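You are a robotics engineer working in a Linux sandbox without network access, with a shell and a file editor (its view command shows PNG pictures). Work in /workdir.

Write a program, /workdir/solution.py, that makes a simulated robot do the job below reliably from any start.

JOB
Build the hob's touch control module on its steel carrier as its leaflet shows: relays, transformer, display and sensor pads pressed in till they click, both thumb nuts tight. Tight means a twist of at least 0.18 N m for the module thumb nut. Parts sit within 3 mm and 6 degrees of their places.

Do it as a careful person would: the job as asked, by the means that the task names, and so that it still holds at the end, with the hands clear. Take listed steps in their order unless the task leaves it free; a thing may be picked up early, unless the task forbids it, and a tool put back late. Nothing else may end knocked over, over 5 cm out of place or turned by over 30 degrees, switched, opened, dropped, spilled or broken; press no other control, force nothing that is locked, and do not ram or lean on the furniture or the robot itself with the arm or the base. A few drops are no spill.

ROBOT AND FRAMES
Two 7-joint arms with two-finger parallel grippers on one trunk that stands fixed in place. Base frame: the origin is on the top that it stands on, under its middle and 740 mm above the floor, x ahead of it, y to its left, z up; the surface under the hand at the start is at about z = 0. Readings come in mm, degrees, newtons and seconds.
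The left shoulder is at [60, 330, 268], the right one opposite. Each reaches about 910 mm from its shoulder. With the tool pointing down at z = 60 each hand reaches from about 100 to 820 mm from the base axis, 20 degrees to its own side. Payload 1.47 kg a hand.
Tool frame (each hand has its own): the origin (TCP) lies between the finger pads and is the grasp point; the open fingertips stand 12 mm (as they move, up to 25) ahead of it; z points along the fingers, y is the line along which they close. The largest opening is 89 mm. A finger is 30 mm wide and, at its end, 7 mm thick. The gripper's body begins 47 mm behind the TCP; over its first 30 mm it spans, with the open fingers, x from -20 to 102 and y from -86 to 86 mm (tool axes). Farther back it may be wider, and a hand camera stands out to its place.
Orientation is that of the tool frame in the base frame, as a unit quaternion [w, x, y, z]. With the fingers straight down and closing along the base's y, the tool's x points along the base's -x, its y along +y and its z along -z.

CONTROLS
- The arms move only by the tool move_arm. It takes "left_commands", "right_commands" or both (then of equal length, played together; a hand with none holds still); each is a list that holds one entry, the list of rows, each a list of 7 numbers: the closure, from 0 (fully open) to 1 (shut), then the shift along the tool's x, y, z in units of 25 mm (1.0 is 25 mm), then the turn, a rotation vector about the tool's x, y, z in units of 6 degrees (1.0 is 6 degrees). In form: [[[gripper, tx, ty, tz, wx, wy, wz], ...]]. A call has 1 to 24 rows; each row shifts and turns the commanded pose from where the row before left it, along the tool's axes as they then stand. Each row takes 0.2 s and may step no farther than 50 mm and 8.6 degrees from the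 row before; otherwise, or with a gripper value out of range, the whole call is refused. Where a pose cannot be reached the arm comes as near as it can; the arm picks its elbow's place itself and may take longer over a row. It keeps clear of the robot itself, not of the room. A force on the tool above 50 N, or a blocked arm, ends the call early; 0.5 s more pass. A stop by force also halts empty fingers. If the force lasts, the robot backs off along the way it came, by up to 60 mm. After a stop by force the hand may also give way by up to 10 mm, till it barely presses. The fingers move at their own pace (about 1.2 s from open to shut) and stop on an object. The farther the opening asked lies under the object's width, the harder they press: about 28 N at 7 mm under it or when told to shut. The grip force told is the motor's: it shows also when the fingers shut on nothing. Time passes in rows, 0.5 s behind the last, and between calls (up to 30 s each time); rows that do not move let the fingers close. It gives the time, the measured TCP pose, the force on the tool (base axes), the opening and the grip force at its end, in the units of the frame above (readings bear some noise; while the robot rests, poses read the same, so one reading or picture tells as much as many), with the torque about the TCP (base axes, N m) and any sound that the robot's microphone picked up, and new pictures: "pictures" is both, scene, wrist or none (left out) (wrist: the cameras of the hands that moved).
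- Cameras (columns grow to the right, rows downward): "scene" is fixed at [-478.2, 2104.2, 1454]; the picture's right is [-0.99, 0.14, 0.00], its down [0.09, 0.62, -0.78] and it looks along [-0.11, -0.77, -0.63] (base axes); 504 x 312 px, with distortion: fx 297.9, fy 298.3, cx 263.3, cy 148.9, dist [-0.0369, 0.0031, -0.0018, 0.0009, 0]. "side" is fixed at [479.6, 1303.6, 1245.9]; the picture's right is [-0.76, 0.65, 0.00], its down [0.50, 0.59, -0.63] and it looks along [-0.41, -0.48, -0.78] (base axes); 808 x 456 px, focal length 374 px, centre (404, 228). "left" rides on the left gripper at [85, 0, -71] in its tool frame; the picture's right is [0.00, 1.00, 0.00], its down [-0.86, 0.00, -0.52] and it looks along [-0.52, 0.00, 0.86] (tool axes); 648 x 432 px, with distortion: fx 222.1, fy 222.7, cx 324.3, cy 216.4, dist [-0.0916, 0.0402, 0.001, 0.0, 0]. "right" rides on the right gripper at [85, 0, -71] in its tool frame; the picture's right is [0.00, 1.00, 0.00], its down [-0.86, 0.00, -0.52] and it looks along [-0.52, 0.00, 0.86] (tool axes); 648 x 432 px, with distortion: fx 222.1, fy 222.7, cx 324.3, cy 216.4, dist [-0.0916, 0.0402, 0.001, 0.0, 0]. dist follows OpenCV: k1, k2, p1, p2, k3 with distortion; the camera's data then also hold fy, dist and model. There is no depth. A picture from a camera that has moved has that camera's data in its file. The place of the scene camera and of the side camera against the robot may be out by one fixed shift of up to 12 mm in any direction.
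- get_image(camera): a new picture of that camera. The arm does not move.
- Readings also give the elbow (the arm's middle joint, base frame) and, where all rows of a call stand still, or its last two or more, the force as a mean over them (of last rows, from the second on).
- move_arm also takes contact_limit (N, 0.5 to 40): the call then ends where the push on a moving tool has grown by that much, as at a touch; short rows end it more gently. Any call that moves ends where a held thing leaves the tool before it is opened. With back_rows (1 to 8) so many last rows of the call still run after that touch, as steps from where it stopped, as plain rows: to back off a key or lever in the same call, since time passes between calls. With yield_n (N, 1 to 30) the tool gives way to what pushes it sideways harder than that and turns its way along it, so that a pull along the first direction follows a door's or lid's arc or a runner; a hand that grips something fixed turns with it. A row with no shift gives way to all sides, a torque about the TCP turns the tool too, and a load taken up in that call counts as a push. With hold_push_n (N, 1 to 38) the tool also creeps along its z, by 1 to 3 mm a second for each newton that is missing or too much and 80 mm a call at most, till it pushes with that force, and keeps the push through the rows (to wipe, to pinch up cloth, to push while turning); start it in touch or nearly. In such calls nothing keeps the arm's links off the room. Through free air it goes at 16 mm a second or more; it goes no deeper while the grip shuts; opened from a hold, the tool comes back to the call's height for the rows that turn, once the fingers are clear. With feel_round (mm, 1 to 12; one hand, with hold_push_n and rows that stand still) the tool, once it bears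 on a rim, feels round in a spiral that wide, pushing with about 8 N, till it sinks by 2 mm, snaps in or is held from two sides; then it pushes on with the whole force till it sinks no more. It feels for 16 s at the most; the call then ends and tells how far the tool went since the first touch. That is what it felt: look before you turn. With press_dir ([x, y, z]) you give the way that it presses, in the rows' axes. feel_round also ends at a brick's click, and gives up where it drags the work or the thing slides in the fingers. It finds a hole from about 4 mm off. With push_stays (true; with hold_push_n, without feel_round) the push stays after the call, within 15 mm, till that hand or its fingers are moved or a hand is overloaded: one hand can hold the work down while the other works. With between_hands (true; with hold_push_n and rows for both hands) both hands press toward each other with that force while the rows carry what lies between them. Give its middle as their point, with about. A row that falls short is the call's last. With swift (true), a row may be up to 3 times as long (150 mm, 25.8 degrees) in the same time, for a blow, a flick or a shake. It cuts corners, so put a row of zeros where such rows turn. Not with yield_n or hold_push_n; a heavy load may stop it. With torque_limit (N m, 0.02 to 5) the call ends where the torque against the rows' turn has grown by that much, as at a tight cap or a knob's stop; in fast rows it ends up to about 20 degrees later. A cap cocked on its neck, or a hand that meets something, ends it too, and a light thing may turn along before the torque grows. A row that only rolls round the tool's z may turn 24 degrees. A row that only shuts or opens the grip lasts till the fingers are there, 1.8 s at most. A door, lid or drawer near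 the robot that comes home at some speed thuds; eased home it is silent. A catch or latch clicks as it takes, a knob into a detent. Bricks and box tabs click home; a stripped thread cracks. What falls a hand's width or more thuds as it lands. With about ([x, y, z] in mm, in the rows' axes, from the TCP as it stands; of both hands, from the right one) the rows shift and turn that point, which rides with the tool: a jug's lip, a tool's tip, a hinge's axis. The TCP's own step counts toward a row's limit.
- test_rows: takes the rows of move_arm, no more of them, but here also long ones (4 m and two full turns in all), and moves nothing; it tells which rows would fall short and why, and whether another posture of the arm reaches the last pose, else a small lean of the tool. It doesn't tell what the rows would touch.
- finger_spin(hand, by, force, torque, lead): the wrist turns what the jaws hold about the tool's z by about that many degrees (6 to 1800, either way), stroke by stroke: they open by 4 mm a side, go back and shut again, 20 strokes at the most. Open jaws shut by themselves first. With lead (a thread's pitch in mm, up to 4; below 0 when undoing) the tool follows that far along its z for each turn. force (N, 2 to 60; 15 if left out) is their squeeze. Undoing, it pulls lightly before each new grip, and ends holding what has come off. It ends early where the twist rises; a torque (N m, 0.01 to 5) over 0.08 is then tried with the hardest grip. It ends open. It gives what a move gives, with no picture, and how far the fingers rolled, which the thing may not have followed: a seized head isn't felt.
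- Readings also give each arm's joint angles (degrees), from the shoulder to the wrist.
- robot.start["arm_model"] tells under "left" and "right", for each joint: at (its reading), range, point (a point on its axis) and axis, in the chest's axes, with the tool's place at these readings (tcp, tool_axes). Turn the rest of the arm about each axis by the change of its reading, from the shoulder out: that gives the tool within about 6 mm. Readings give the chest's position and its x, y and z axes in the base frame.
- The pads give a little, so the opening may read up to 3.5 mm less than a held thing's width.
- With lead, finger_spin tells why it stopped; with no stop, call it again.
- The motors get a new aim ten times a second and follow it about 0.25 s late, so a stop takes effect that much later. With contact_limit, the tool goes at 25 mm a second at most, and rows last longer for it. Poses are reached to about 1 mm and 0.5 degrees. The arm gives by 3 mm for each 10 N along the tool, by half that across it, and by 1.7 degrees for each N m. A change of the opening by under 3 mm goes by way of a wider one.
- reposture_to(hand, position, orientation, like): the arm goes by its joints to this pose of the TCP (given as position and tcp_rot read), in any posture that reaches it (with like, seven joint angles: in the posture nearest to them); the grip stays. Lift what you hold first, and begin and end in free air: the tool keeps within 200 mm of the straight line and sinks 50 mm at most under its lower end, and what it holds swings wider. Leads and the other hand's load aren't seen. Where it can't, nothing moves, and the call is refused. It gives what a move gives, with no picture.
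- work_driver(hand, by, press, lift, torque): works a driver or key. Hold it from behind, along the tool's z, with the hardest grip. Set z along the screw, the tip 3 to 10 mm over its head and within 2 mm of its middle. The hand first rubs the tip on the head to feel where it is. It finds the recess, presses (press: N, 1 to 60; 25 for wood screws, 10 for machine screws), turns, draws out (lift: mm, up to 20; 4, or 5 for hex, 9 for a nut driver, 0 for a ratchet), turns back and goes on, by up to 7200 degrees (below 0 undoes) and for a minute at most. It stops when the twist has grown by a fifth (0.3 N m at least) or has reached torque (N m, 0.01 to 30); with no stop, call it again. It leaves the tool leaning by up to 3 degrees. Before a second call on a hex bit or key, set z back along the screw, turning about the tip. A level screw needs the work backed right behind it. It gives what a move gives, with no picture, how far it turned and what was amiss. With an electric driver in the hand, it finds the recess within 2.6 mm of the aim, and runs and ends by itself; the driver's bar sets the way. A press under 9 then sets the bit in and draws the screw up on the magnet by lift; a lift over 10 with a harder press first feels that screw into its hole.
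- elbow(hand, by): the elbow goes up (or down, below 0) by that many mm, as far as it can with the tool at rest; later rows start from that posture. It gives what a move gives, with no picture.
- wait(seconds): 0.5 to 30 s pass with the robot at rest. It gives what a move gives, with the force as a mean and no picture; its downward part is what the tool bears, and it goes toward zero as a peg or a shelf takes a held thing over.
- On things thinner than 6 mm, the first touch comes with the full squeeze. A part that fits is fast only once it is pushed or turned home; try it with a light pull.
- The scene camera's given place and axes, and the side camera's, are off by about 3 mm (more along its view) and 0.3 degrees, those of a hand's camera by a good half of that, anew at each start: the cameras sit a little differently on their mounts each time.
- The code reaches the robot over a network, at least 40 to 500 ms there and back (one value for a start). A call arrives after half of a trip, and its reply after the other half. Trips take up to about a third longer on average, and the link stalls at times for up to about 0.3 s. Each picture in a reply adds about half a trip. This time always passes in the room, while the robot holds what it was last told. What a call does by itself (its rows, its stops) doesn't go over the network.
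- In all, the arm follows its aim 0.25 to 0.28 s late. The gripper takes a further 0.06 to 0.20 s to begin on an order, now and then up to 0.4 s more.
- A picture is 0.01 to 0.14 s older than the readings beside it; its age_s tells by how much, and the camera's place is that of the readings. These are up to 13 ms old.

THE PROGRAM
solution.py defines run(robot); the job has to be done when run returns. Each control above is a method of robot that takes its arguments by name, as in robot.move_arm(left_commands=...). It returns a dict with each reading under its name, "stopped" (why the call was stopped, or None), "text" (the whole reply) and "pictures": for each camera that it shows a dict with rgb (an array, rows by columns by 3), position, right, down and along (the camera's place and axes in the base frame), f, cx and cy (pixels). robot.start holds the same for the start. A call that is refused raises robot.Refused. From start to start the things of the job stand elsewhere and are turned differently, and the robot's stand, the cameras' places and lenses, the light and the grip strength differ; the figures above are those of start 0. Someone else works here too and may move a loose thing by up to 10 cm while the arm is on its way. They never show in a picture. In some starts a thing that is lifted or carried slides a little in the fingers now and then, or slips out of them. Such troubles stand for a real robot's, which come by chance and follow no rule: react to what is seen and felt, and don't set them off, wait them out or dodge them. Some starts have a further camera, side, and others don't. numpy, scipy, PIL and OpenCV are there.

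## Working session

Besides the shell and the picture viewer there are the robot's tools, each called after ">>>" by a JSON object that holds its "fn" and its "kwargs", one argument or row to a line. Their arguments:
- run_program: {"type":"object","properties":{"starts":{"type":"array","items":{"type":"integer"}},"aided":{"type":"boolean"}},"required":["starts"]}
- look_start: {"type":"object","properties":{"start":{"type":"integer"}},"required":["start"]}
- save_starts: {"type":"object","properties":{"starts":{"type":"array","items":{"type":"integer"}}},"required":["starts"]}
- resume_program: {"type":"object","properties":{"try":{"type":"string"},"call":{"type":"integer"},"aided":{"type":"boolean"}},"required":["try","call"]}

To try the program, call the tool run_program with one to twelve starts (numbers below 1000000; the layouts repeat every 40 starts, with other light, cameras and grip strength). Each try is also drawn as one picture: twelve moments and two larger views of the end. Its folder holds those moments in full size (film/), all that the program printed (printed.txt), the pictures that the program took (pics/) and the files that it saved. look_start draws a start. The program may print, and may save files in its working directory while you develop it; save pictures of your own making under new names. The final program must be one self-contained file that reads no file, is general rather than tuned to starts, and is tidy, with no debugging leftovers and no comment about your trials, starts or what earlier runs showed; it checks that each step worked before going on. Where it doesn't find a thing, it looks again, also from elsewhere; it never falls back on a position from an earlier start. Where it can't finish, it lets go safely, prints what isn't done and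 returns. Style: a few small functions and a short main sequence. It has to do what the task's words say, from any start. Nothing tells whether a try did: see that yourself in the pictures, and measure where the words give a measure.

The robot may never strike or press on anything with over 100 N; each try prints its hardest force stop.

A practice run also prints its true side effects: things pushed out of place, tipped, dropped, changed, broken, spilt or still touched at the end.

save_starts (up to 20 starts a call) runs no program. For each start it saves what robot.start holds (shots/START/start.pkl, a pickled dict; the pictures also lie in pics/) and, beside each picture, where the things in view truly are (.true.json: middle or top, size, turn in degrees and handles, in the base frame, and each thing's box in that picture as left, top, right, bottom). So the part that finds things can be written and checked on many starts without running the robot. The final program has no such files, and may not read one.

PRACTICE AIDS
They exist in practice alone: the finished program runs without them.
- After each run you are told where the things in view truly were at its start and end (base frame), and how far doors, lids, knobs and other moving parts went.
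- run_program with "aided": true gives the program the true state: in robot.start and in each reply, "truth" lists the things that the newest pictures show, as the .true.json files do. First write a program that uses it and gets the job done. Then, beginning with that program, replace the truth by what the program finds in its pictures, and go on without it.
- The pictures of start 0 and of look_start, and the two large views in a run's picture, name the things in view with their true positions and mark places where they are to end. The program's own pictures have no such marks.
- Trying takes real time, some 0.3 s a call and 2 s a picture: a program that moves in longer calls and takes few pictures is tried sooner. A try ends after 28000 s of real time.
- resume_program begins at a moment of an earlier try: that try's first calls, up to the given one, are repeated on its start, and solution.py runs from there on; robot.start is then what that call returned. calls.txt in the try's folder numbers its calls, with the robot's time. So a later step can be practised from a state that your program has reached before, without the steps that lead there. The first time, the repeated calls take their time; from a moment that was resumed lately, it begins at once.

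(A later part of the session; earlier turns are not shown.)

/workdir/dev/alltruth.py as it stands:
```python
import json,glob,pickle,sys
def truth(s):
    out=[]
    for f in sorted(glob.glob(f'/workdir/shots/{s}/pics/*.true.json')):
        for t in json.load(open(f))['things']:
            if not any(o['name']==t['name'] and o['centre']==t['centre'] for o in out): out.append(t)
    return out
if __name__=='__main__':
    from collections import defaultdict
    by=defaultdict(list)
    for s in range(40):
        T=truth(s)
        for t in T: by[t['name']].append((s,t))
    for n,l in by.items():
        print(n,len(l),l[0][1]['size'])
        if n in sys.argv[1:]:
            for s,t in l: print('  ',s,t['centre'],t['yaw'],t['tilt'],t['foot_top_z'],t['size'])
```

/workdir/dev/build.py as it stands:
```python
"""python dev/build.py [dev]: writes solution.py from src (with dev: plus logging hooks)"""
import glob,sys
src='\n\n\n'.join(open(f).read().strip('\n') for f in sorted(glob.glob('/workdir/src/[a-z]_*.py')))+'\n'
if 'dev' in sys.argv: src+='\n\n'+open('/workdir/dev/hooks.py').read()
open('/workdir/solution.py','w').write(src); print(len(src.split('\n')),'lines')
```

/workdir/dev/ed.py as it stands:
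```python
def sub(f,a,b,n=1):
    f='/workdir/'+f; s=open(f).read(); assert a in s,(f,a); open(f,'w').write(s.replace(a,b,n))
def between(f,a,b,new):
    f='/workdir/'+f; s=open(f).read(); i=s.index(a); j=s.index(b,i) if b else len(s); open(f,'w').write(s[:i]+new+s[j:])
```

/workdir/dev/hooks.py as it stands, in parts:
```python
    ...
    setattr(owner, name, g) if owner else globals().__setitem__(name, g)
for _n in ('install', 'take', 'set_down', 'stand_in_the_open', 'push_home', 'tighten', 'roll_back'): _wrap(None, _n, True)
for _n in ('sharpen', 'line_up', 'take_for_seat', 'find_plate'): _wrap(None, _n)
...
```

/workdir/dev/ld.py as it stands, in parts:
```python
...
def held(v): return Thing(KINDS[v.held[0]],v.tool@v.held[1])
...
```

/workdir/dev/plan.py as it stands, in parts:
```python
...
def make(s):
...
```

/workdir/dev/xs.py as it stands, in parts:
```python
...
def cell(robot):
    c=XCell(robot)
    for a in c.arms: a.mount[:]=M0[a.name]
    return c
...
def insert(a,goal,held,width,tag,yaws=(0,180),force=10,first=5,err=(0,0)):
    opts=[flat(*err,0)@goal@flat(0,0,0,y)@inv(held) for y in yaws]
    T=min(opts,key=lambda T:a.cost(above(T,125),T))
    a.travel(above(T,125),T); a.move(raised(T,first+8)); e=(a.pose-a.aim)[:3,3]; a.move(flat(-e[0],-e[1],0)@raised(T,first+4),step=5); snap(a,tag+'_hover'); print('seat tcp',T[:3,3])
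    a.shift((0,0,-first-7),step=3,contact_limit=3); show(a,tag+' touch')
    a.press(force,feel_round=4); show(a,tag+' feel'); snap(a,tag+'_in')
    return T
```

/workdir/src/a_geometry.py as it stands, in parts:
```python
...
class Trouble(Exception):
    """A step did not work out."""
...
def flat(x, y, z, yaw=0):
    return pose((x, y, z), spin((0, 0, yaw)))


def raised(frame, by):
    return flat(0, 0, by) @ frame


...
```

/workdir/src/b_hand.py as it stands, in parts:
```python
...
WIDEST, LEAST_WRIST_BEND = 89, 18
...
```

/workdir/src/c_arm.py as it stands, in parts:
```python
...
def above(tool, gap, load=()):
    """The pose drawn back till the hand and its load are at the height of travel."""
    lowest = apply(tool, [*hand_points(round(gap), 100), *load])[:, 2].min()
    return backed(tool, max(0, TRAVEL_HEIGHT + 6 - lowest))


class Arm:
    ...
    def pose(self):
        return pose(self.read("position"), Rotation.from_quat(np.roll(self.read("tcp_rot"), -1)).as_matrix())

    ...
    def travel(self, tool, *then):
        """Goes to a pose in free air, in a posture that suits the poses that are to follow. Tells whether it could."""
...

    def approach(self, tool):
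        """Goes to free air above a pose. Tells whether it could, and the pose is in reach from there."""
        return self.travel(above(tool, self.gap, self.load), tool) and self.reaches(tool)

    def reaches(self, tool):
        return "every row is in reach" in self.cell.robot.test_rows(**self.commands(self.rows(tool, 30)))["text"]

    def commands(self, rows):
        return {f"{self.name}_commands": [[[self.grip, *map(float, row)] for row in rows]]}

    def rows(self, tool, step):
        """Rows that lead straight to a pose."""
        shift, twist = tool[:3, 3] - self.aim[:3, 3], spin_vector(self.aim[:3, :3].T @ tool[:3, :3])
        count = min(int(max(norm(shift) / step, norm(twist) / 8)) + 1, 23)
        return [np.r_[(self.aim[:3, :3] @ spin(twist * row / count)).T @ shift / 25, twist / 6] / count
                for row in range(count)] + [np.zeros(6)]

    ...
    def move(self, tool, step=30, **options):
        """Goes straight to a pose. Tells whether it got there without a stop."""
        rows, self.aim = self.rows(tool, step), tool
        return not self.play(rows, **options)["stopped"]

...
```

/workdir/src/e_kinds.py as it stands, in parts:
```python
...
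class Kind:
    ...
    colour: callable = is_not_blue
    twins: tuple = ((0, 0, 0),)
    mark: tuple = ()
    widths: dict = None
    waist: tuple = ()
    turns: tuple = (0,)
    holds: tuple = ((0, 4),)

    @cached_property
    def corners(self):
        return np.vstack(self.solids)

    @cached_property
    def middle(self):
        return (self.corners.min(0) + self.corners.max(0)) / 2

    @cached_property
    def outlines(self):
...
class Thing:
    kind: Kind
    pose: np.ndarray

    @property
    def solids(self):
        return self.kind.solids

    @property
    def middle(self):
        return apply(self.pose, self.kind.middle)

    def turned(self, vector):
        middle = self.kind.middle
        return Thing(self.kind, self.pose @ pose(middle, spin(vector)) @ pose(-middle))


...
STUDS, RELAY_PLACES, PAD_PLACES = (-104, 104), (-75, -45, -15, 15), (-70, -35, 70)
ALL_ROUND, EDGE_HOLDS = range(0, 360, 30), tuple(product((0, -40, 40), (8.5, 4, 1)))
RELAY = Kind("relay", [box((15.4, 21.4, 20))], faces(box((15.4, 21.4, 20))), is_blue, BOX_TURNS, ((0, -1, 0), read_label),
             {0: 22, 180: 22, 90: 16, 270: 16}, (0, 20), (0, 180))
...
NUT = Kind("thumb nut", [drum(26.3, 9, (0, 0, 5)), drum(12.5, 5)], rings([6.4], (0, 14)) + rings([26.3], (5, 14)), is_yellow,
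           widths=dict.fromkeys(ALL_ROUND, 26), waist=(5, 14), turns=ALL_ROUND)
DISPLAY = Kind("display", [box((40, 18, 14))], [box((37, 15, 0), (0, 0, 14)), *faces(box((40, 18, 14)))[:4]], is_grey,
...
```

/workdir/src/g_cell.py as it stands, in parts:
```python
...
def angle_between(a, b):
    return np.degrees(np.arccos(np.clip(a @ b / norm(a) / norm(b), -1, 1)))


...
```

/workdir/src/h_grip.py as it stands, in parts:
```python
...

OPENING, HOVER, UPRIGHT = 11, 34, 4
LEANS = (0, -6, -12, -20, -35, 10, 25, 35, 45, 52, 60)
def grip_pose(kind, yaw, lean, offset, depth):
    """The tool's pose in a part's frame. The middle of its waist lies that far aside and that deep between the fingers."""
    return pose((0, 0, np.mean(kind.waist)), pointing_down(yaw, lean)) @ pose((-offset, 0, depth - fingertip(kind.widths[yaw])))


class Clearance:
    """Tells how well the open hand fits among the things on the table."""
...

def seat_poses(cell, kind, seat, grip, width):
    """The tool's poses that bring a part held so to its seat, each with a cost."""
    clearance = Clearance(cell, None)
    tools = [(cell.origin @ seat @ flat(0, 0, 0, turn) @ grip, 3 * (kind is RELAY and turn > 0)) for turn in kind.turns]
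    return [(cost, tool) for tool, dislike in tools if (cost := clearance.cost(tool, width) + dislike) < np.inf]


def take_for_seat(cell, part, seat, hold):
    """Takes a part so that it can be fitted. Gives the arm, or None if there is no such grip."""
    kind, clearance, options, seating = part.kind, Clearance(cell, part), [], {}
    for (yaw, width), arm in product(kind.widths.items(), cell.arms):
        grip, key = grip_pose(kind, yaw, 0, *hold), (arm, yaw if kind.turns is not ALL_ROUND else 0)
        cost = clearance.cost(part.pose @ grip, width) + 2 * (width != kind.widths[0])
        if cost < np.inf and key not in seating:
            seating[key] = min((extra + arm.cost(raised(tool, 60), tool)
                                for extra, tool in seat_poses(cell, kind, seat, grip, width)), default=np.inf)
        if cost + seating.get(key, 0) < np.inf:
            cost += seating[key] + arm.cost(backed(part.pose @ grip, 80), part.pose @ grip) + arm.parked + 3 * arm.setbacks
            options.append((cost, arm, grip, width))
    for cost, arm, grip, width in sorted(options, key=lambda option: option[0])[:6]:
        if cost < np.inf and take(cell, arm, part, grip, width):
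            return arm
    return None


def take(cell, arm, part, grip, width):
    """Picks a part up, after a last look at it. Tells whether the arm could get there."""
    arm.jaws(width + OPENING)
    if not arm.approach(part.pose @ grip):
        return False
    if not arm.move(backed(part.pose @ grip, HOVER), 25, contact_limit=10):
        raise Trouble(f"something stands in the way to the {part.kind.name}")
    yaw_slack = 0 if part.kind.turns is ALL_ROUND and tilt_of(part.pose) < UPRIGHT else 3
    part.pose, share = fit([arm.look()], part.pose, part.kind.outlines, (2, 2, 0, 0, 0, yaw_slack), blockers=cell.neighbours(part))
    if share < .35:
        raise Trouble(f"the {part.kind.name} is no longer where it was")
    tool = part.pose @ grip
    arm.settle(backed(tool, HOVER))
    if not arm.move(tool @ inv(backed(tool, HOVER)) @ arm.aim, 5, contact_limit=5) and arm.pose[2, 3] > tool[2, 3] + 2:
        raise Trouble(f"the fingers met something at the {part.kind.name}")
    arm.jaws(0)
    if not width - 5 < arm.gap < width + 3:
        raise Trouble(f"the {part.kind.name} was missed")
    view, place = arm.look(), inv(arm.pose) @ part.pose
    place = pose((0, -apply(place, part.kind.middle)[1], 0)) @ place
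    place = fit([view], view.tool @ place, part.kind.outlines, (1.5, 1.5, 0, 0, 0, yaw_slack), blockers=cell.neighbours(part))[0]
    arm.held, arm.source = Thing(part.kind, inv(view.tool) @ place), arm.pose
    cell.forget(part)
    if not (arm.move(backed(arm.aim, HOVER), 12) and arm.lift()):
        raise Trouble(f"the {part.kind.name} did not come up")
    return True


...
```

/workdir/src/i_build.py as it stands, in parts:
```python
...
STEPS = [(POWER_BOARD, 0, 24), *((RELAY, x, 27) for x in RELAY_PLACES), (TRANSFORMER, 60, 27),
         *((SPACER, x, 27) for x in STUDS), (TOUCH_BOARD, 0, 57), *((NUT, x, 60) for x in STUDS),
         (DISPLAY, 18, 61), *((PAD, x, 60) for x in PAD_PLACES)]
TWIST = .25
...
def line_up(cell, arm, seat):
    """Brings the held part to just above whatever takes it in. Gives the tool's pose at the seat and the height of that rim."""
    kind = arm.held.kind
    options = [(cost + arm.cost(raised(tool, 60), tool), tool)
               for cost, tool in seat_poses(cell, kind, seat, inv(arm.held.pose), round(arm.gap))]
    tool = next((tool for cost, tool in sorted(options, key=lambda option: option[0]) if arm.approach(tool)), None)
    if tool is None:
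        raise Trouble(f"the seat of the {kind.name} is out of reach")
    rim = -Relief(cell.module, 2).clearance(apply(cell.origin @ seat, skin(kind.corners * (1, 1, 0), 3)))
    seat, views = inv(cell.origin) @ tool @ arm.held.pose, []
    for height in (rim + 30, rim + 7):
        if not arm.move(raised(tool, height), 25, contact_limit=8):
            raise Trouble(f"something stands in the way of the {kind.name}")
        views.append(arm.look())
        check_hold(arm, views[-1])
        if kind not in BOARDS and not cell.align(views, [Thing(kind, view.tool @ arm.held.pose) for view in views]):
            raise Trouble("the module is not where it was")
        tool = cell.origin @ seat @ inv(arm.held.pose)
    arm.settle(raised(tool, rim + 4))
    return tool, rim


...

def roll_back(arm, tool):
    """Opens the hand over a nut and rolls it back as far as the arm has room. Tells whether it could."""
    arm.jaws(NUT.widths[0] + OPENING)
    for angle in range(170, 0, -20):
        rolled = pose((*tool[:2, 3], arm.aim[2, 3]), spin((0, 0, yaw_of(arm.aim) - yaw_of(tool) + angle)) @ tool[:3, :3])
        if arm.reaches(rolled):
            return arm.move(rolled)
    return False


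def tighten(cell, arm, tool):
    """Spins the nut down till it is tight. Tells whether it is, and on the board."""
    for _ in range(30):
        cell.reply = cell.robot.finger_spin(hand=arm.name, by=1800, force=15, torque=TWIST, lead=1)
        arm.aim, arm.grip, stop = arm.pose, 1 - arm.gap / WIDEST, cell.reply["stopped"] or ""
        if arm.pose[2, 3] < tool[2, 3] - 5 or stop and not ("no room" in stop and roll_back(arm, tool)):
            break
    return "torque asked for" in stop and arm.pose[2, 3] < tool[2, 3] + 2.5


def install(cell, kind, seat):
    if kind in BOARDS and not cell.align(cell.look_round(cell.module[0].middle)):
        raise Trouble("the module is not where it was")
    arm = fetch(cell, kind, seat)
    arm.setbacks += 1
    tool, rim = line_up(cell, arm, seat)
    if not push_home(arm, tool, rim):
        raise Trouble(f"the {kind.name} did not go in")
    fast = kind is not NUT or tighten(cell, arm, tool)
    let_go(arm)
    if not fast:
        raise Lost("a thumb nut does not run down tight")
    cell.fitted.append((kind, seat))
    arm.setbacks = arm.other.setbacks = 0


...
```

```bash
cd /workdir; grep -n -v "test_rows" runs/036_start4/log.txt | sed -n '/tighten/,$p' | cut -c1-250 | head -30; grep -m3 -A0 test_rows runs/036_start4/log.txt | cut -c1-250
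```

```text
22: 746 1272.1   > tighten  left [ 180.  -269.6   89.3  179.6   59.7]
23: 747 1305.2    . finger_spin left {'by': 1800} [179.3, -269.1, 95.7] F [0.2, 0.5, 0.1] T [-0.04, 0.01, 0.03] gap 24.1 ['fingers rolled: 179.0', 'strokes: 7', 'stopped: the arm has no room for the strokes']
24: 747 1305.2    > roll_back left [ 180.  -269.6   89.3  179.6   59.7]
33: 758 1308.4    < roll_back True cpu 0.1
34: 759 1311.1    . finger_spin left {'by': 1800} [179.0, -269.3, 95.9] F [-1.5, -0.3, 0.3] T [0.0, 0.05, -0.04] gap 25.2 ['fingers rolled: 0.0', 'strokes: 0', 'stopped: the wrist has no room to roll']
35: 759 1311.1    > roll_back left [ 180.  -269.6   89.3  179.6   59.7]
44: 770 1314.4    < roll_back True cpu 0.1
45: 771 1317.1    . finger_spin left {'by': 1800} [179.2, -269.4, 95.5] F [-0.9, -0.3, 0.8] T [-0.01, 0.06, -0.07] gap 25.9 ['fingers rolled: 0.0', 'strokes: 0', 'stopped: the wrist has no room to roll']
46: 771 1317.1    > roll_back left [ 180.  -269.6   89.3  179.6   59.7]
56: 781 1318.3    < roll_back False cpu 0.1
57: 781 1318.3   < tighten False cpu 0.3
58: 783 1321.5   . move_arm left {} [179.1, -269.4, 123.6] F [-0.8, -0.3, 0.2] T [-0.01, 0.02, 0.02] gap 48.1 ['left hand out of reach, approached as far as the arm can: row 3 (row 3: the arm would meet the other arm; short by 6.0 mm and 0.0 ']
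59: 784 1322.3   let_go thumb nut [ 179.3 -269.3   73.1] tilt 0 yaw 6.1 | TRUE module thumb nut [179.0, -269.0, 72.0] tilt 0 yaw -172.0 off 0.4
60: 784 1322.3  ! install a thumb nut does not run down tight
61: 785 1323.4  END real 2008 cpu 16
 749 1306.4     test_rows left hand would fall short: row 4, 5, 6, 7, 8, 9, 10, 11, 12, 13, 14, 15, 16, 17, 18, 19, 20, 21, 22 (row 4: the arm would meet the robot's body; short by 0.0 mm and 6.0 degrees; another posture of th
 750 1306.4     test_rows left hand would fall short: row 4, 5, 6, 7, 8, 9, 10, 11, 12, 13, 14, 15, 16, 17, 18, 19 (row 4: the arm would meet the robot's body; short by 0.0 mm and 6.0 degrees; another posture of the arm reache
 751 1306.4     test_rows left hand would fall short: row 4, 5, 6, 7, 8, 9, 10, 11, 12, 13, 14, 15, 16, 17 (row 4: the arm would meet the robot's body; short by 0.0 mm and 5.0 degrees; another posture of the arm reaches the la
```

```bash
cd /workdir; cat > solution.py <<'EOF'
import numpy as np
from scipy.spatial.transform import Rotation
def yaw(r):
    m=Rotation.from_quat(np.roll(r['left_tcp_rot'],-1)).as_matrix(); return round(np.degrees(np.arctan2(m[1,0],m[0,0])),1)
def show(tag,r):
    ex=[l[:90].replace("left joints allow a turn about the tool's z of",'allow') for l in r['text'].split('\n') if not l.startswith(('t:', 'left_', 'right', 'chest', 'head'))]
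    print(tag, r['t'], r['left_position'], yaw(r), r['left_finger_gap'], r['left_joint angles'], ex)
def span(robot):
    out=[]
    for s in (-1,1):
        t=robot.test_rows(left_commands=[[[.58,0,0,0,0,0,s*10/6]]*24])['text']
        out.append(240 if 'every row' in t else 10*(int(t.split('row ')[1].split()[0].strip(','))-1))
    print('   span back/forward',out); return out
def run(robot):
    r=robot.start; show('start',r); print([k for k in r if 'allow' in k]); span(robot)
    r=robot.finger_spin(hand='left',by=1800,force=15,torque=.25,lead=1); show(1800,r); b,f=span(robot)
    for by in (1800,120,150):
        robot.move_arm(left_commands=[[[.58,0,0,0,0,0,0]]])
        a=min(b,170)-10
        if a>0: r=robot.move_arm(left_commands=[[[.58,0,0,0,0,0,-a/120]]*20+[[.58,0,0,0,0,0,0]]]); show('back',r); span(robot)
        r=robot.finger_spin(hand='left',by=by,force=15,torque=.25,lead=1); show(by,r); b,f=span(robot)
EOF
```

```text
(no output)
```

>>> {"fn": "resume_program", "kwargs": {
  "try": "032_start4",
  "call": 741,
  "aided": true
}}

```text
start 4: the program ran to its end; ended at 1306 s after 20 calls; force stops 0; side effects: tm nut is still touched; picture: runs/037_start4/film.png
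truly, at the start (base frame, mm): module carrier middle [179.0, -165.0, 37.0], turned -90.0 degrees; brown power board middle [206.0, 171.0, 28.0], turned -104.0 degrees; green touch board middle [312.0, 145.0, 29.0], turned -104.0 degrees; white spacer middle [292.0, -234.0, 15.0], turned -147.0 degrees; white spacer middle [11.0, -415.0, 15.0], turned -111.0 degrees; blue relay middle [297.0, -555.0, 19.0], turned 140.0 degrees; blue relay middle [40.0, -534.0, 10.0], turned -73.0 degrees; blue relay middle [99.0, -532.0, 8.0], turned -175.0 degrees; blue relay middle [146.0, -476.0, 19.0], turned -78.0 degrees; small transformer middle [351.0, -294.0, 12.0], turned -178.0 degrees; digit display middle [311.0, -634.0, 7.0], turned 116.0 degrees; sensor pad middle [41.0, -629.0, 8.0], turned -49.0 degrees; sensor pad middle [377.0, -242.0, 8.0], turned 56.0 degrees; sensor pad middle [100.0, -657.0, 8.0], turned 80.0 degrees; module thumb nut middle [354.0, -195.0, 7.0], turned -100.0 degrees; leaflet middle [525.0, -140.0, 133.0], turned -90.0 degrees
truly, at the end (base frame, mm): module carrier middle [179.0, -165.0, 37.0], turned -90.0 degrees; brown power board middle [179.0, -165.0, 28.0], turned -90.0 degrees; green touch board middle [180.0, -166.0, 62.0], turned -90.0 degrees; digit display middle [311.0, -634.0, 7.0], turned 116.0 degrees; sensor pad middle [41.0, -629.0, 8.0], turned -49.0 degrees; sensor pad middle [377.0, -242.0, 8.0], turned 56.0 degrees; module thumb nut middle [179.0, -269.0, 72.0], turned -25.0 degrees; module thumb nut middle [265.0, -48.0, 7.0], turned 102.0 degrees; kit board with a blue mat middle [234.0, -460.0, 11.0], turned -90.0 degrees; leaflet middle [525.0, -140.0, 133.0], turned -90.0 degrees; ribbed kit board middle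 [264.0, 157.0, 12.0], turned -104.0 degrees
start 1253.5 [179.5, -268.7, 96.4] 59.2 24.1 [67.1, 35.8, 14.6, 90.2, -10.4, 55.5, 144.3] ['allow: [170.0, -40.0]', 'stopped in row 5 (left hand): the force on the tool changed by as much as was asked; the c']
["left joints allow a turn about the tool's z of"]
   span back/forward [60, 170]
1800 1288.5 [178.9, -269.4, 96.6] -102.6 25.1 [48.2, 42.5, 40.3, 88.9, -30.2, 60.1, -6.1] ['fingers rolled: 153.0', 'strokes: 5', 'stopped: the arm has no room for the strokes']
   span back/forward [30, 10]
back 1294.7 [178.4, -269.0, 96.5] -82.8 36.9 [50.9, 41.0, 36.5, 89.1, -27.2, 59.2, 12.1] ['allow: [30.0, 0.0]']
   span back/forward [0, 30]
1800 1297.5 [178.8, -268.9, 96.5] -82.8 25.2 [50.9, 41.0, 36.5, 89.1, -27.2, 59.2, 12.1] ['fingers rolled: 0.0', 'strokes: 0', 'stopped: the wrist has no room to roll']
   span back/forward [10, 30]
120 1301.9 [178.8, -268.9, 96.4] -82.8 25.2 [50.9, 41.0, 36.5, 89.1, -27.2, 59.2, 12.0] ['fingers rolled: 0.0', 'strokes: 0', 'stopped: the wrist has no room to roll']
   span back/forward [10, 30]
150 1305.9 [178.8, -268.9, 96.4] -82.9 25.3 [50.9, 41.0, 36.5, 89.1, -27.2, 59.2, 12.0] ['fingers rolled: 0.0', 'strokes: 0', 'stopped: the wrist has no room to roll']
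   span back/forward [10, 30]
```

```bash
cd /workdir/dev; python - <<'EOF'
from ed import *
sub('src/c_arm.py','''    def approach(self, tool):
        """Goes to free air above a pose. Tells whether it could, and the pose is in reach from there."""
        return self.travel(above(tool, self.gap, self.load), tool) and self.reaches(tool)

    def reaches(self, tool):
        return "every row is in reach" in self.cell.robot.test_rows(**self.commands(self.rows(tool, 30)))["text"]
''','''    def approach(self, tool, *then):
        """Goes to free air above a pose. Tells whether it could, and the pose is in reach from there."""
        if not self.travel(above(tool, self.gap, self.load), tool, *then):
            return False
        return "every row is in reach" in self.cell.robot.test_rows(**self.commands(self.rows(tool, 30)))["text"]
''')
sub('src/h_grip.py','OPENING, HOVER, UPRIGHT = 11, 34, 4','OPENING, HOVER, UPRIGHT, STROKE = 11, 34, 4, 90')
between('src/h_grip.py','def seat_poses','def take_for_seat','''def seat_poses(cell, arm, kind, seat, grip, width):
    """Ways to bring a part held so to its seat, the best first: (cost, the tool's pose there and those it then rolls to)."""
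    clearance, options = Clearance(cell, None), []
    rolls = np.linspace(-10, STROKE + 10, 4) if kind is NUT else ()
    for turn in kind.turns:
        tools = [cell.origin @ seat @ flat(0, 0, 0, turn) @ grip @ flat(0, 0, 0, roll) for roll in (0, *rolls)]
        cost = max(clearance.cost(tool, width) for tool in tools) + 3 * (kind is RELAY and turn > 0)
        if cost < np.inf:
            options.append((cost + arm.cost(raised(tools[0], 60), *tools), tools))
    return sorted((option for option in options if option[0] < np.inf), key=lambda option: option[0])


''')
sub('src/h_grip.py','''            seating[key] = min((extra + arm.cost(raised(tool, 60), tool)
                                for extra, tool in seat_poses(cell, kind, seat, grip, width)), default=np.inf)
''','''            seating[key] = min((extra for extra, _ in seat_poses(cell, arm, kind, seat, grip, width)), default=np.inf)
''')
between('src/i_build.py','    options = [(cost + arm.cost(raised(tool, 60)','    if tool is None','''    options = seat_poses(cell, arm, kind, seat, inv(arm.held.pose), round(arm.gap))
    tool = next((tools[0] for _, tools in options if arm.approach(*tools)), None)
''')
between('src/i_build.py','def roll_back','def install(','''def tighten(cell, arm, tool):
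    """Spins the nut down, stroke by stroke, till it is tight. Tells whether it is, and on the board."""
    start = arm.pose
    for _ in range(45):
        cell.reply = cell.robot.finger_spin(hand=arm.name, by=STROKE, force=15, torque=TWIST, lead=1)
        arm.aim, stop = arm.pose, cell.reply["stopped"] or ""
        arm.grip = 1 - (NUT.widths[0] + OPENING) / WIDEST
        if stop:
            return "torque asked for" in stop and arm.pose[2, 3] < tool[2, 3] + 2.5
        arm.move(raised(start, arm.pose[2, 3] - start[2, 3]))
    return False


''')
sub('dev/hooks.py',"'tighten', 'roll_back')","'tighten')")
EOF
cat > /tmp/nuts.py <<'EOF'
import sys; sys.argv=sys.argv[:1]; sys.path.insert(0,'/workdir/dev')
from plan import *
for s in (1,4,7,9,11,25,27,28,29,31,32,37):
    c=make(s); c.parts=[]; c.fitted+=[(k,flat(x_,0,z)) for k,x_,z in STEPS[:9]]; c.plates={}
    for a in c.arms: c.reply[a.name+'_finger_gap']=24
    out=[]
    for x_ in STUDS:
        seat=flat(x_,0,60); t0=time.time()
        r=[seat_poses(c,a,NUT,seat,grip_pose(NUT,0,0,0,4),26) for a in c.arms]
        out.append(f"{(c.origin@seat)[:2,3].round()} "+' '.join(f"{len(o)}:{o[0][0]:.1f}" if o else '-' for o in r)+f" {time.time()-t0:.0f}s")
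    print(s,*out,sep=' | ',flush=True)
EOF
python /tmp/nuts.py
```

```text
1 | [143. 199.] - 4:4.2 1s | [347. 235.] 7:4.0 6:3.9 1s
4 | [179. -61.] 5:3.8 5:4.2 1s | [ 179. -269.] - - 0s
7 | [177. 234.] - 4:4.8 1s | [173.  26.] 11:4.0 11:4.1 3s
9 | [259. 200.] 11:6.1 10:3.4 2s | [ 51. 200.] - - 1s
11 | [ -2. 120.] 6:8.2 3:9.5 1s | [196. 184.] 11:9.0 10:3.3 2s
25 | [324. 159.] 11:3.9 11:3.8 4s | [120. 199.] - 3:5.8 1s
27 | [317.  87.] 11:3.8 11:3.0 4s | [111.  65.] - - 0s
28 | [325. 120.] 11:3.9 11:3.6 4s | [125.  66.] 2:7.1 2:6.4 1s
29 | [ 50. 190.] - 2:5.9 1s | [256. 212.] 11:6.4 10:3.6 4s
31 | [143. 209.] - 4:5.1 1s | [133.   1.] - - 0s
32 | [117.  32.] - - 1s | [325.  28.] 10:3.7 11:3.4 4s
37 | [171. 246.] - 2:6.5 1s | [217.  44.] 9:3.9 8:3.5 2s
```

```bash
cd /workdir/dev; cat > /tmp/nuts2.py <<'EOF'
import sys; sys.argv=sys.argv[:1]; sys.path.insert(0,'/workdir/dev')
from plan import *
for s,x_ in ((4,104),(9,104),(27,104),(31,104),(32,-104),(29,-104),(28,104),(11,-104)):
    c=make(s); c.parts=[]; c.fitted+=[(k,flat(xx,0,z)) for k,xx,z in STEPS[:9]]; c.plates={}
    for a in c.arms: c.reply[a.name+'_finger_gap']=24
    seat=flat(x_,0,60); cl=Clearance(c,None); p=(c.origin@seat)[:3,3]
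    print(s,p.round())
    T=[flat(*p,yaw)@grip_pose(NUT,0,0,0,4) for yaw in range(0,360,15)]
    print('  clear',''.join('#' if cl.cost(t,24)==np.inf else '.' for t in T))
    for a in c.arms:
        print('  %5s'%a.name,''.join('#' if (k:=a.cost(t))==np.inf else str(min(9,int(k))) for t in T), ''.join('#' if (k:=a.cost(raised(t,60),t))==np.inf else str(min(9,int(k))) for t in T))
EOF
python /tmp/nuts2.py; grep finger_spin ../runs/032_start27/log.txt ../runs/032_start28/log.txt | cut -c1-250
```

```text
4 [ 179. -269.   60.]
  clear ####....................
   left #####44##5444444458##54# #####4#####4444446######
  right ######################## ########################
9 [ 51. 200.  60.]
  clear ................####....
   left ######################## ########################
  right ##44445764####5######4## ###444576###############
27 [111.  65.  60.]
  clear .......#####.......#####
   left 544444555665554445555555 544444555665554445555555
  right 433334555554443333444444 433333555554443333444444
31 [133.   1.  60.]
  clear ...#######.....#######..
   left 233444444443334445544433 233444444443334445544333
  right 233445554443334444444433 233565544443334444444433
32 [117.  32.  60.]
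  clear ....#######.....#######.
   left 334445555554444455655444 334445555544444455555444
  right 434445555554444455555544 334445555554444455555544
29 [ 50. 190.  60.]
  clear .................###....
   left ######################## ########################
  right 4332223543444435#####233 #43222354345#44#######44
28 [125.  66.  60.]
  clear .......####........####.
   left 433344455555443344555554 433344455555443344555554
  right 433334444444332233444444 333344444443332233444444
11 [ -2. 120.  60.]
  clear ....###.................
   left 6568###75666665554445566 6568###75666665554445566
  right 5555###56#####6666555555 5556###57#######88655555
../runs/032_start27/log.txt: 653 1145.5    . finger_spin left {'by': 1800} [317.0, 87.1, 93.3] F [0.0, 0.4, -0.6] T [0.0, -0.01, 0.01] gap 40.1 ['fingers rolled: 1080.0', 'strokes: 7']
../runs/032_start27/log.txt: 654 1206.7    . finger_spin left {'by': 1800} [317.6, 87.0, 90.7] F [0.9, 0.1, -0.6] T [0.02, 0.0, 0.02] gap 39.4 ['fingers rolled: 890.0', 'strokes: 6']
../runs/032_start27/log.txt: 655 1241.8    . finger_spin left {'by': 1800} [318.0, 86.7, 89.8] F [-0.2, -0.5, 0.1] T [-0.01, 0.0, 0.0] gap 37.4 ['fingers rolled: 246.0', 'strokes: 4', 'stopped: the twist at the wrist rose to the torque asked for']
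../runs/032_start27/log.txt: 692 1367.5    . finger_spin left {'by': 1800} [110.0, 65.0, 92.1] F [-0.4, -0.8, 0.2] T [0.0, 0.01, 0.0] gap 39.7 ['fingers rolled: 1210.0', 'strokes: 7']
../runs/032_start27/log.txt: 693 1428.3    . finger_spin left {'by': 1800} [110.5, 65.7, 88.4] F [0.2, -0.1, 0.0] T [0.04, 0.01, 0.01] gap 37.6 ['fingers rolled: 910.0', 'strokes: 6']
../runs/032_start27/log.txt: 694 1451.7    . finger_spin left {'by': 1800} [110.3, 65.2, 87.9] F [0.4, -0.5, -0.6] T [-0.01, 0.0, 0.03] gap 37.6 ['fingers rolled: 85.0', 'strokes: 3', 'stopped: the twist at the wrist rose to the torque asked for']
../runs/032_start28/log.txt: 668 1223.1    . finger_spin right {'by': 1800} [325.7, 118.2, 93.6] F [-0.8, -0.2, -0.2] T [0.01, 0.01, -0.02] gap 37.0 ['fingers rolled: 990.0', 'strokes: 7']
../runs/032_start28/log.txt: 669 1283.8    . finger_spin right {'by': 1800} [326.1, 118.1, 90.6] F [-0.1, 0.8, -0.1] T [0.0, 0.0, -0.01] gap 37.0 ['fingers rolled: 890.0', 'strokes: 6']
../runs/032_start28/log.txt: 670 1319.8    . finger_spin right {'by': 1800} [326.1, 118.7, 90.1] F [0.2, 0.5, 0.2] T [0.0, 0.0, 0.0] gap 37.0 ['fingers rolled: 299.0', 'strokes: 4', 'stopped: the twist at the wrist rose to the torque asked for']
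../runs/032_start28/log.txt: 817 1653.3    . finger_spin right {'by': 1800} [125.0, 65.7, 93.0] F [0.9, 0.5, 0.1] T [-0.05, 0.01, -0.01] gap 39.4 ['fingers rolled: 1190.0', 'strokes: 7']
../runs/032_start28/log.txt: 818 1715.1    . finger_spin right {'by': 1800} [125.1, 65.3, 89.1] F [0.2, -0.7, -0.2] T [0.0, -0.04, -0.01] gap 36.9 ['fingers rolled: 900.0', 'strokes: 6']
../runs/032_start28/log.txt: 819 1739.3    . finger_spin right {'by': 1800} [125.1, 66.1, 89.1] F [0.4, 0.1, -1.0] T [0.04, 0.02, 0.01] gap 36.4 ['fingers rolled: 124.0', 'strokes: 3', 'stopped: the twist at the wrist rose to the torque asked for']
```

```bash
cd /workdir/dev; grep -n "ALL_ROUND" ../src/*.py | cut -c1-170; python - <<'EOF'
from ed import *
sub('src/h_grip.py','OPENING, HOVER, UPRIGHT, STROKE = 11, 34, 4, 90','OPENING, HOVER, UPRIGHT = 11, 34, 4')
between('src/h_grip.py','def seat_poses','def take_for_seat','''def seat_poses(cell, arm, kind, seat, grip, width):
    """Ways to bring a part held so to its seat, the best first: (cost, the tool's poses through a stroke that turns it)."""
    clearance, options = Clearance(cell, None), []
    for stroke in (90, 60, 45, 30) if kind is NUT else (0,):
        for turn in kind.turns:
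            tools = [cell.origin @ seat @ flat(0, 0, 0, turn - roll) @ grip for roll in np.unique(np.linspace(0, stroke, 4))]
            cost = max(clearance.cost(tool, width) for tool in tools) + 3 * (kind is RELAY and turn > 0) - stroke / 10
            if cost < np.inf and (reach := arm.cost(raised(tools[0], 60), *tools)) < np.inf:
                options.append((cost + reach, tools))
        if options:
            break
    return sorted(options, key=lambda option: option[0])


''')
sub('src/h_grip.py','yaw if kind.turns is not ALL_ROUND else 0','0 if kind.is_round else yaw')
sub('src/h_grip.py','part.kind.turns is ALL_ROUND','part.kind.is_round')
sub('src/e_kinds.py','''    @cached_property
    def corners(self):''','''    @property
    def is_round(self):
        return len(self.turns) > 2

    @cached_property
    def corners(self):''')
sub('src/e_kinds.py','waist=(5, 14), turns=ALL_ROUND)','waist=(5, 14), turns=range(0, 360, 15))')
sub('src/i_build.py','''    tool = next((tools[0] for _, tools in options if arm.approach(*tools)), None)
    if tool is None:
        raise Trouble(f"the seat of the {kind.name} is out of reach")
''','''    tools = next((tools for _, tools in options if arm.approach(*tools)), None)
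    if tools is None:
        raise Trouble(f"the seat of the {kind.name} is out of reach")
    tool, stroke = tools[0], angle_between(tools[0][:3, 0], tools[-1][:3, 0])
''')
sub('src/i_build.py','''Gives the tool's pose at the seat and the height of that rim."""''','''
    
    Gives the tool's pose at the seat, the height of that rim, and how far the hand can roll there.
    """''')
sub('src/i_build.py','takes it in. \n    \n','takes it in.\n\n')
sub('src/i_build.py','    return tool, rim\n','    return tool, rim, stroke\n')
sub('src/i_build.py','tool, rim = line_up','tool, rim, stroke = line_up')
sub('src/i_build.py','def tighten(cell, arm, tool)','def tighten(cell, arm, tool, stroke)')
sub('src/i_build.py','or tighten(cell, arm, tool)','or tighten(cell, arm, tool, stroke)')
sub('src/i_build.py','for _ in range(45):','for _ in range(int(4000 / stroke)):')
sub('src/i_build.py','by=STROKE','by=float(stroke)')
EOF
sed -i 's/f"{len(o)}:{o\[0\]\[0\]:.1f}"/f"{len(o)}:{o[0][0]:.1f}@{angle_between(o[0][1][0][:3,0],o[0][1][-1][:3,0]):.0f}"/' /tmp/nuts.py; python /tmp/nuts.py; cd ..; python dev/build.py dev; cat dev/cfg.json
```

```text
../src/e_kinds.py:95:ALL_ROUND, EDGE_HOLDS = range(0, 360, 30), tuple(product((0, -40, 40), (8.5, 4, 1)))
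../src/e_kinds.py:103:              dict.fromkeys(ALL_ROUND, 15), (0, 30), ALL_ROUND)
../src/e_kinds.py:105:           widths=dict.fromkeys(ALL_ROUND, 26), waist=(5, 14), turns=ALL_ROUND)
../src/e_kinds.py:109:           dict.fromkeys(ALL_ROUND, 16), (0, 15), ALL_ROUND)
../src/g_cell.py:95:        return self.look_from(self.viewpoints(point, ALL_ROUND, styles, arms), 3, views, point)
../src/h_grip.py:44:        grip, key = grip_pose(kind, yaw, 0, *hold), (arm, yaw if kind.turns is not ALL_ROUND else 0)
../src/h_grip.py:64:    yaw_slack = 0 if part.kind.turns is ALL_ROUND and tilt_of(part.pose) < UPRIGHT else 3
../src/h_grip.py:145:    for spot, yaw in np.random.default_rng(0).permutation(np.array([*product(np.flatnonzero(good), ALL_ROUND)]).reshape(-1, 2)):
1 | [143. 199.] - 10:-5.5@90 7s | [347. 235.] 15:-5.0@90 14:-5.2@90 4s
4 | [179. -61.] 11:-5.3@90 11:-4.8@90 3s | [ 179. -269.] 2:-1.5@90 - 5s
7 | [177. 234.] - 10:-4.8@90 9s | [173.  26.] 23:-5.1@90 22:-4.9@90 7s
9 | [259. 200.] 22:-2.9@90 22:-5.6@90 6s | [ 51. 200.] - 2:1.7@60 7s
11 | [ -2. 120.] 13:-0.8@90 7:-1.0@90 4s | [196. 184.] 22:-0.0@90 21:-5.8@90 7s
25 | [324. 159.] 23:-5.2@90 21:-5.2@90 7s | [120. 199.] - 9:-3.5@90 8s
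27 | [317.  87.] 23:-5.2@90 22:-6.0@90 9s | [111.  65.] 4:-1.5@90 4:-2.6@90 2s
28 | [325. 120.] 23:-5.2@90 21:-5.5@90 7s | [125.  66.] 4:-2.1@90 4:-2.8@90 2s
29 | [ 50. 190.] - 8:-3.1@90 8s | [256. 212.] 24:-2.7@90 21:-5.5@90 7s
31 | [143. 209.] - 6:-4.2@90 7s | [133.   1.] 2:1.4@45 2:1.4@45 3s
32 | [117.  32.] 2:0.6@60 2:0.4@60 2s | [325.  28.] 22:-5.3@90 22:-5.7@90 7s
37 | [171. 246.] - 7:-2.9@90 7s | [217.  44.] 15:-5.1@90 15:-5.5@90 4s
1599 lines
{"state":"/workdir/runs/032_start4/state10.pk"}
```

>>> {"fn": "resume_program", "kwargs": {
  "try": "032_start4",
  "call": 702,
  "aided": true
}}

```text
start 4: the program ran to its end; ended at 1935 s after 308 calls; force stops 0; side effects: none; picture: runs/038_start4/film.png
truly, at the start (base frame, mm): module carrier middle [179.0, -165.0, 37.0], turned -90.0 degrees; brown power board middle [206.0, 171.0, 28.0], turned -104.0 degrees; green touch board middle [312.0, 145.0, 29.0], turned -104.0 degrees; white spacer middle [292.0, -234.0, 15.0], turned -147.0 degrees; white spacer middle [11.0, -415.0, 15.0], turned -111.0 degrees; blue relay middle [297.0, -555.0, 19.0], turned 140.0 degrees; blue relay middle [40.0, -534.0, 10.0], turned -73.0 degrees; blue relay middle [99.0, -532.0, 8.0], turned -175.0 degrees; blue relay middle [146.0, -476.0, 19.0], turned -78.0 degrees; small transformer middle [351.0, -294.0, 12.0], turned -178.0 degrees; digit display middle [311.0, -634.0, 7.0], turned 116.0 degrees; sensor pad middle [41.0, -629.0, 8.0], turned -49.0 degrees; sensor pad middle [377.0, -242.0, 8.0], turned 56.0 degrees; sensor pad middle [100.0, -657.0, 8.0], turned 80.0 degrees; module thumb nut middle [354.0, -195.0, 7.0], turned -100.0 degrees; leaflet middle [525.0, -140.0, 133.0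], turned -90.0 degrees
truly, at the end (base frame, mm): module carrier middle [179.0, -165.0, 37.0], turned -90.0 degrees; brown power board middle [179.0, -165.0, 28.0], turned -90.0 degrees; green touch board middle [180.0, -166.0, 62.0], turned -90.0 degrees; digit display middle [180.0, -184.0, 67.0], turned 89.0 degrees; sensor pad middle [180.0, -131.0, 68.0], turned 1.0 degrees; sensor pad middle [180.0, -96.0, 68.0], turned -44.0 degrees; sensor pad middle [180.0, -236.0, 68.0], turned 163.0 degrees; module thumb nut middle [179.0, -269.0, 67.0], turned 133.0 degrees; module thumb nut middle [265.0, -48.0, 7.0], turned 102.0 degrees
```

```bash
cd /workdir; grep -E "finger_spin|tighten|DONE|!" runs/038_start4/log.txt | cut -c1-230 | awk 'NR<6 || NR>19'
```

```text
 748 1276.2   > tighten  left [ 179.9 -269.6   88.7  179.7   74.5] 90.00
 749 1283.4    . finger_spin left {'by': 89.99981496128139} [179.5, -268.8, 94.1] F [0.3, -0.1, 0.4] T [0.03, 0.0, -0.04] gap 38.9 ['fingers rolled: 90.0', 'strokes: 2']
 751 1294.4    . finger_spin left {'by': 89.99981496128139} [180.0, -268.8, 94.3] F [-0.8, 0.4, -0.3] T [-0.01, 0.04, 0.0] gap 39.0 ['fingers rolled: 90.0', 'strokes: 2']
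 753 1305.5    . finger_spin left {'by': 89.99981496128139} [179.3, -268.9, 94.9] F [0.4, 0.2, -0.6] T [0.01, 0.0, 0.03] gap 38.8 ['fingers rolled: 90.0', 'strokes: 2']
 755 1316.5    . finger_spin left {'by': 89.99981496128139} [180.2, -268.9, 96.0] F [-0.2, -0.1, -0.5] T [0.01, -0.03, 0.02] gap 38.7 ['fingers rolled: 90.0', 'strokes: 2']
 785 1481.7    . finger_spin left {'by': 89.99981496128139} [180.2, -269.1, 91.2] F [0.3, 0.6, 0.5] T [0.02, -0.02, 0.0] gap 37.1 ['fingers rolled: 90.0', 'strokes: 2']
 787 1492.4    . finger_spin left {'by': 89.99981496128139} [180.5, -269.2, 91.7] F [-0.7, 0.1, -0.1] T [-0.02, -0.02, 0.0] gap 37.1 ['fingers rolled: 90.0', 'strokes: 2']
 789 1503.4    . finger_spin left {'by': 89.99981496128139} [179.1, -268.6, 91.4] F [-0.8, 0.1, -0.5] T [0.03, 0.01, 0.0] gap 36.4 ['fingers rolled: 90.0', 'strokes: 2']
 791 1514.5    . finger_spin left {'by': 89.99981496128139} [179.4, -268.9, 91.2] F [-0.8, -0.1, 0.4] T [0.04, -0.01, -0.03] gap 37.0 ['fingers rolled: 90.0', 'strokes: 2']
 793 1525.5    . finger_spin left {'by': 89.99981496128139} [179.9, -268.9, 90.8] F [-0.8, 0.1, 0.0] T [-0.03, 0.0, -0.04] gap 37.0 ['fingers rolled: 90.0', 'strokes: 2']
 795 1536.5    . finger_spin left {'by': 89.99981496128139} [180.2, -269.2, 90.3] F [-0.3, 0.5, -0.1] T [0.0, -0.03, -0.04] gap 37.0 ['fingers rolled: 90.0', 'strokes: 2']
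 797 1552.1    . finger_spin left {'by': 89.99981496128139} [179.1, -268.6, 91.2] F [-0.1, 0.1, 0.2] T [-0.01, 0.02, 0.0] gap 37.0 ['fingers rolled: 2.0', 'strokes: 2', 'stopped: the twist at the wrist rose to the torque asked for
 797 1552.1   < tighten True cpu 0.9
 800 1555.5  === DONE 11 thumb nut real 816 cpu 17
 846 1634.6  === DONE 12 display real 933 cpu 31
 886 1710.5  === DONE 13 sensor pad real 1048 cpu 47
 925 1779.3  === DONE 14 sensor pad real 1159 cpu 58
1005 1924.1  === DONE 15 sensor pad real 1386 cpu 83
```

View /workdir/runs/038_start4/film.png

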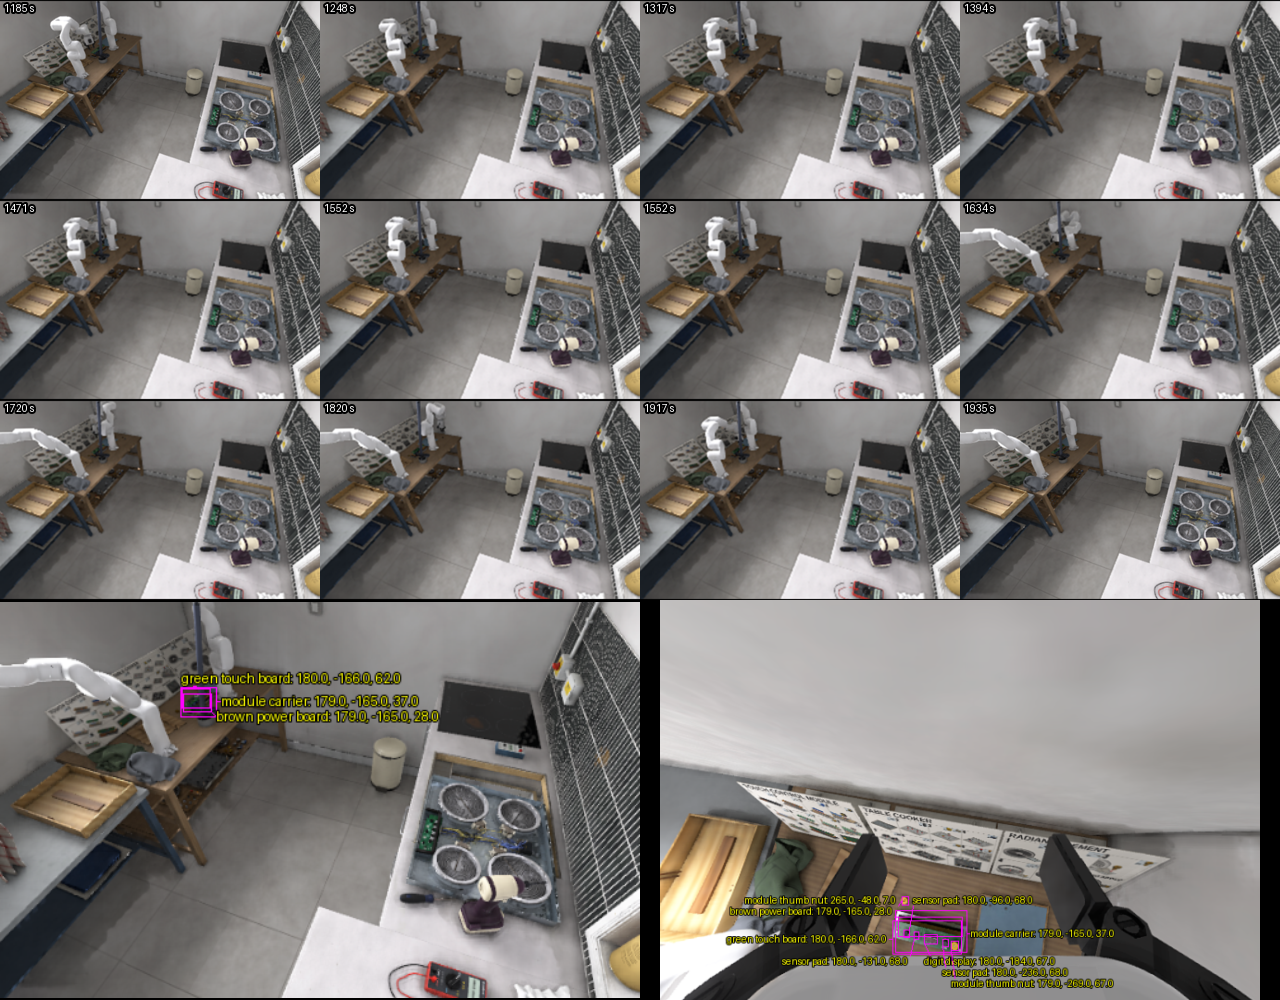

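```bash
cd /workdir/dev; cat ld.py; grep -n "def picture" -A12 x.py; grep -n "def grid" -A8 x.py; grep -E "fit take|held display" ../runs/038_start4/log.txt | sed -n 3,8p | cut -c1-200
```

```text
from x import *
from PIL import Image
KINDS={k.name:k for k in list(globals().values()) if isinstance(k,Kind)}
class Run:
    def __init__(s,name):
        s.dir=glob.glob(f'/workdir/runs/*{name}')[-1]; s.meta={}
        with open(s.dir+'/views.pk','rb') as f:
            while True:
                try: d=pickle.load(f)
                except Exception: break
                s.meta[d['id']]=d
        s.files=sorted(f for f in glob.glob(s.dir+'/pics/*.png') if 'left' in f or 'right' in f)
        s.files=[f for f in s.files if not os.path.basename(f).startswith('000')]
        s.files.sort(key=lambda f:int(os.path.basename(f).split('_')[0]))
        s.file=dict(zip([i for i in s.meta if i>0],s.files))
        s.mount={d['hand']:d['mount'] for d in s.meta.values()}
    def __call__(s,i):
        d=s.meta[i]; v=View.__new__(View); v.__dict__.update(d); v.mount=s.mount[d['hand']]
        assert d['hand'] in s.file[i]
        v.image=np.array(Image.open(s.file[i]))[...,:3].astype(np.float32); return v
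    def between(s,a,b): return [s(i) for i in s.meta if a<=i<=b and i>0]
def held(v): return Thing(KINDS[v.held[0]],v.tool@v.held[1])
def true(v,name): return [(t['centre'],t['tilt'],t['yaw']) for t in v.truth if name in t['name']]
27:def picture(v,centre=None,half=60,s=4,gain=1.,outl=()):
28-    im=np.clip(255*(v.image[...,::-1]/255)**(1/gain),0,255).astype(np.uint8)
29-    im=cv2.resize(im,None,fx=s,fy=s,interpolation=cv2.INTER_CUBIC)
30-    for T,sol,col in outl:
31-        for u in v.project(apply(T,v.outline(T,sol)[0])): cv2.circle(im,tuple(np.round((u+.5)*s-.5).astype(int)),1,col,-1)
32-    if centre is None: return im
33-    u=v.project(np.array(centre,float)) if len(centre)==3 else np.array(centre)
34-    return cv2.getRectSubPix(im,(int(2*half*s),int(2*half*s)),tuple(float(x) for x in (u+.5)*s))
35-def grid(ims,cols,out='/workdir/pics/a.png'):
36-    ims=list(ims)
37-    while len(ims)%cols: ims.append(ims[0]*0)
38-    cv2.imwrite(out,np.vstack([np.hstack(ims[i:i+cols]) for i in range(0,len(ims),cols)]))
39-def scatter(x,y,col,xr,yr,title='',size=450,tick=20):
35:def grid(ims,cols,out='/workdir/pics/a.png'):
36-    ims=list(ims)
37-    while len(ims)%cols: ims.append(ims[0]*0)
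38-    cv2.imwrite(out,np.vstack([np.hstack(ims[i:i+cols]) for i in range(0,len(ims),cols)]))
39-def scatter(x,y,col,xr,yr,title='',size=450,tick=20):
40-    im=np.full((size,size,3),255,np.uint8); f=lambda a,b:(int((a-xr[0])/(xr[1]-xr[0])*size),int((yr[1]-b)/(yr[1]-yr[0])*size))
41-    for a in range(int(xr[0])//tick*tick,int(xr[1]),tick): cv2.line(im,f(a,yr[0]),f(a,yr[1]),(220,)*3); cv2.putText(im,str(a),(f(a,0)[0],size-3),0,.35,(0,0,0))
42-    for b in range(int(yr[0])//tick*tick,int(yr[1]),tick): cv2.line(im,f(xr[0],b),f(xr[1],b),(220,)*3); cv2.putText(im,str(b),(2,f(0,b)[1]),0,.35,(0,0,0))
43-    for a,b,c in zip(x,y,col): cv2.circle(im,f(np.clip(a,*xr),np.clip(b,*yr)),3,tuple(int(v) for v in c),-1)
 824 1605.8     fit take views [824] [ 310.5 -634.2    0.5    0.   116.3] moved [-0.48, 0.01, 0.0] 0.2 share 0.85
 828 1611.3     fit take views [828] [ 310.5 -634.3    0.2    0.1  116.8] moved [0.09, -0.21, 0.0] 0.5 share 0.63
 835 1620.7    held display [ 179.6 -183.9  100.8] tilt 0 yaw 90.0 | TRUE digit display [180.0, -184.0, 100.0] tilt 0 yaw 89.0 off 0.4 gap 18.0
 837 1623.5    held display [ 180.  -183.4   77.2] tilt 0 yaw 90.0 | TRUE digit display [180.0, -184.0, 77.0] tilt 0 yaw 89.0 off 0.6 gap 18.0
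 867 1685.2     fit take views [867] [ 377.1 -242.5   -0.1    0.   159.8] moved [-0.18, -0.18, 0.0] 0.0 share 0.76
 870 1689.7     fit take views [870] [ 377.3 -243.2   -0.1    0.1  159.9] moved [0.04, -0.29, 0.0] 0.0 share 0.78
```

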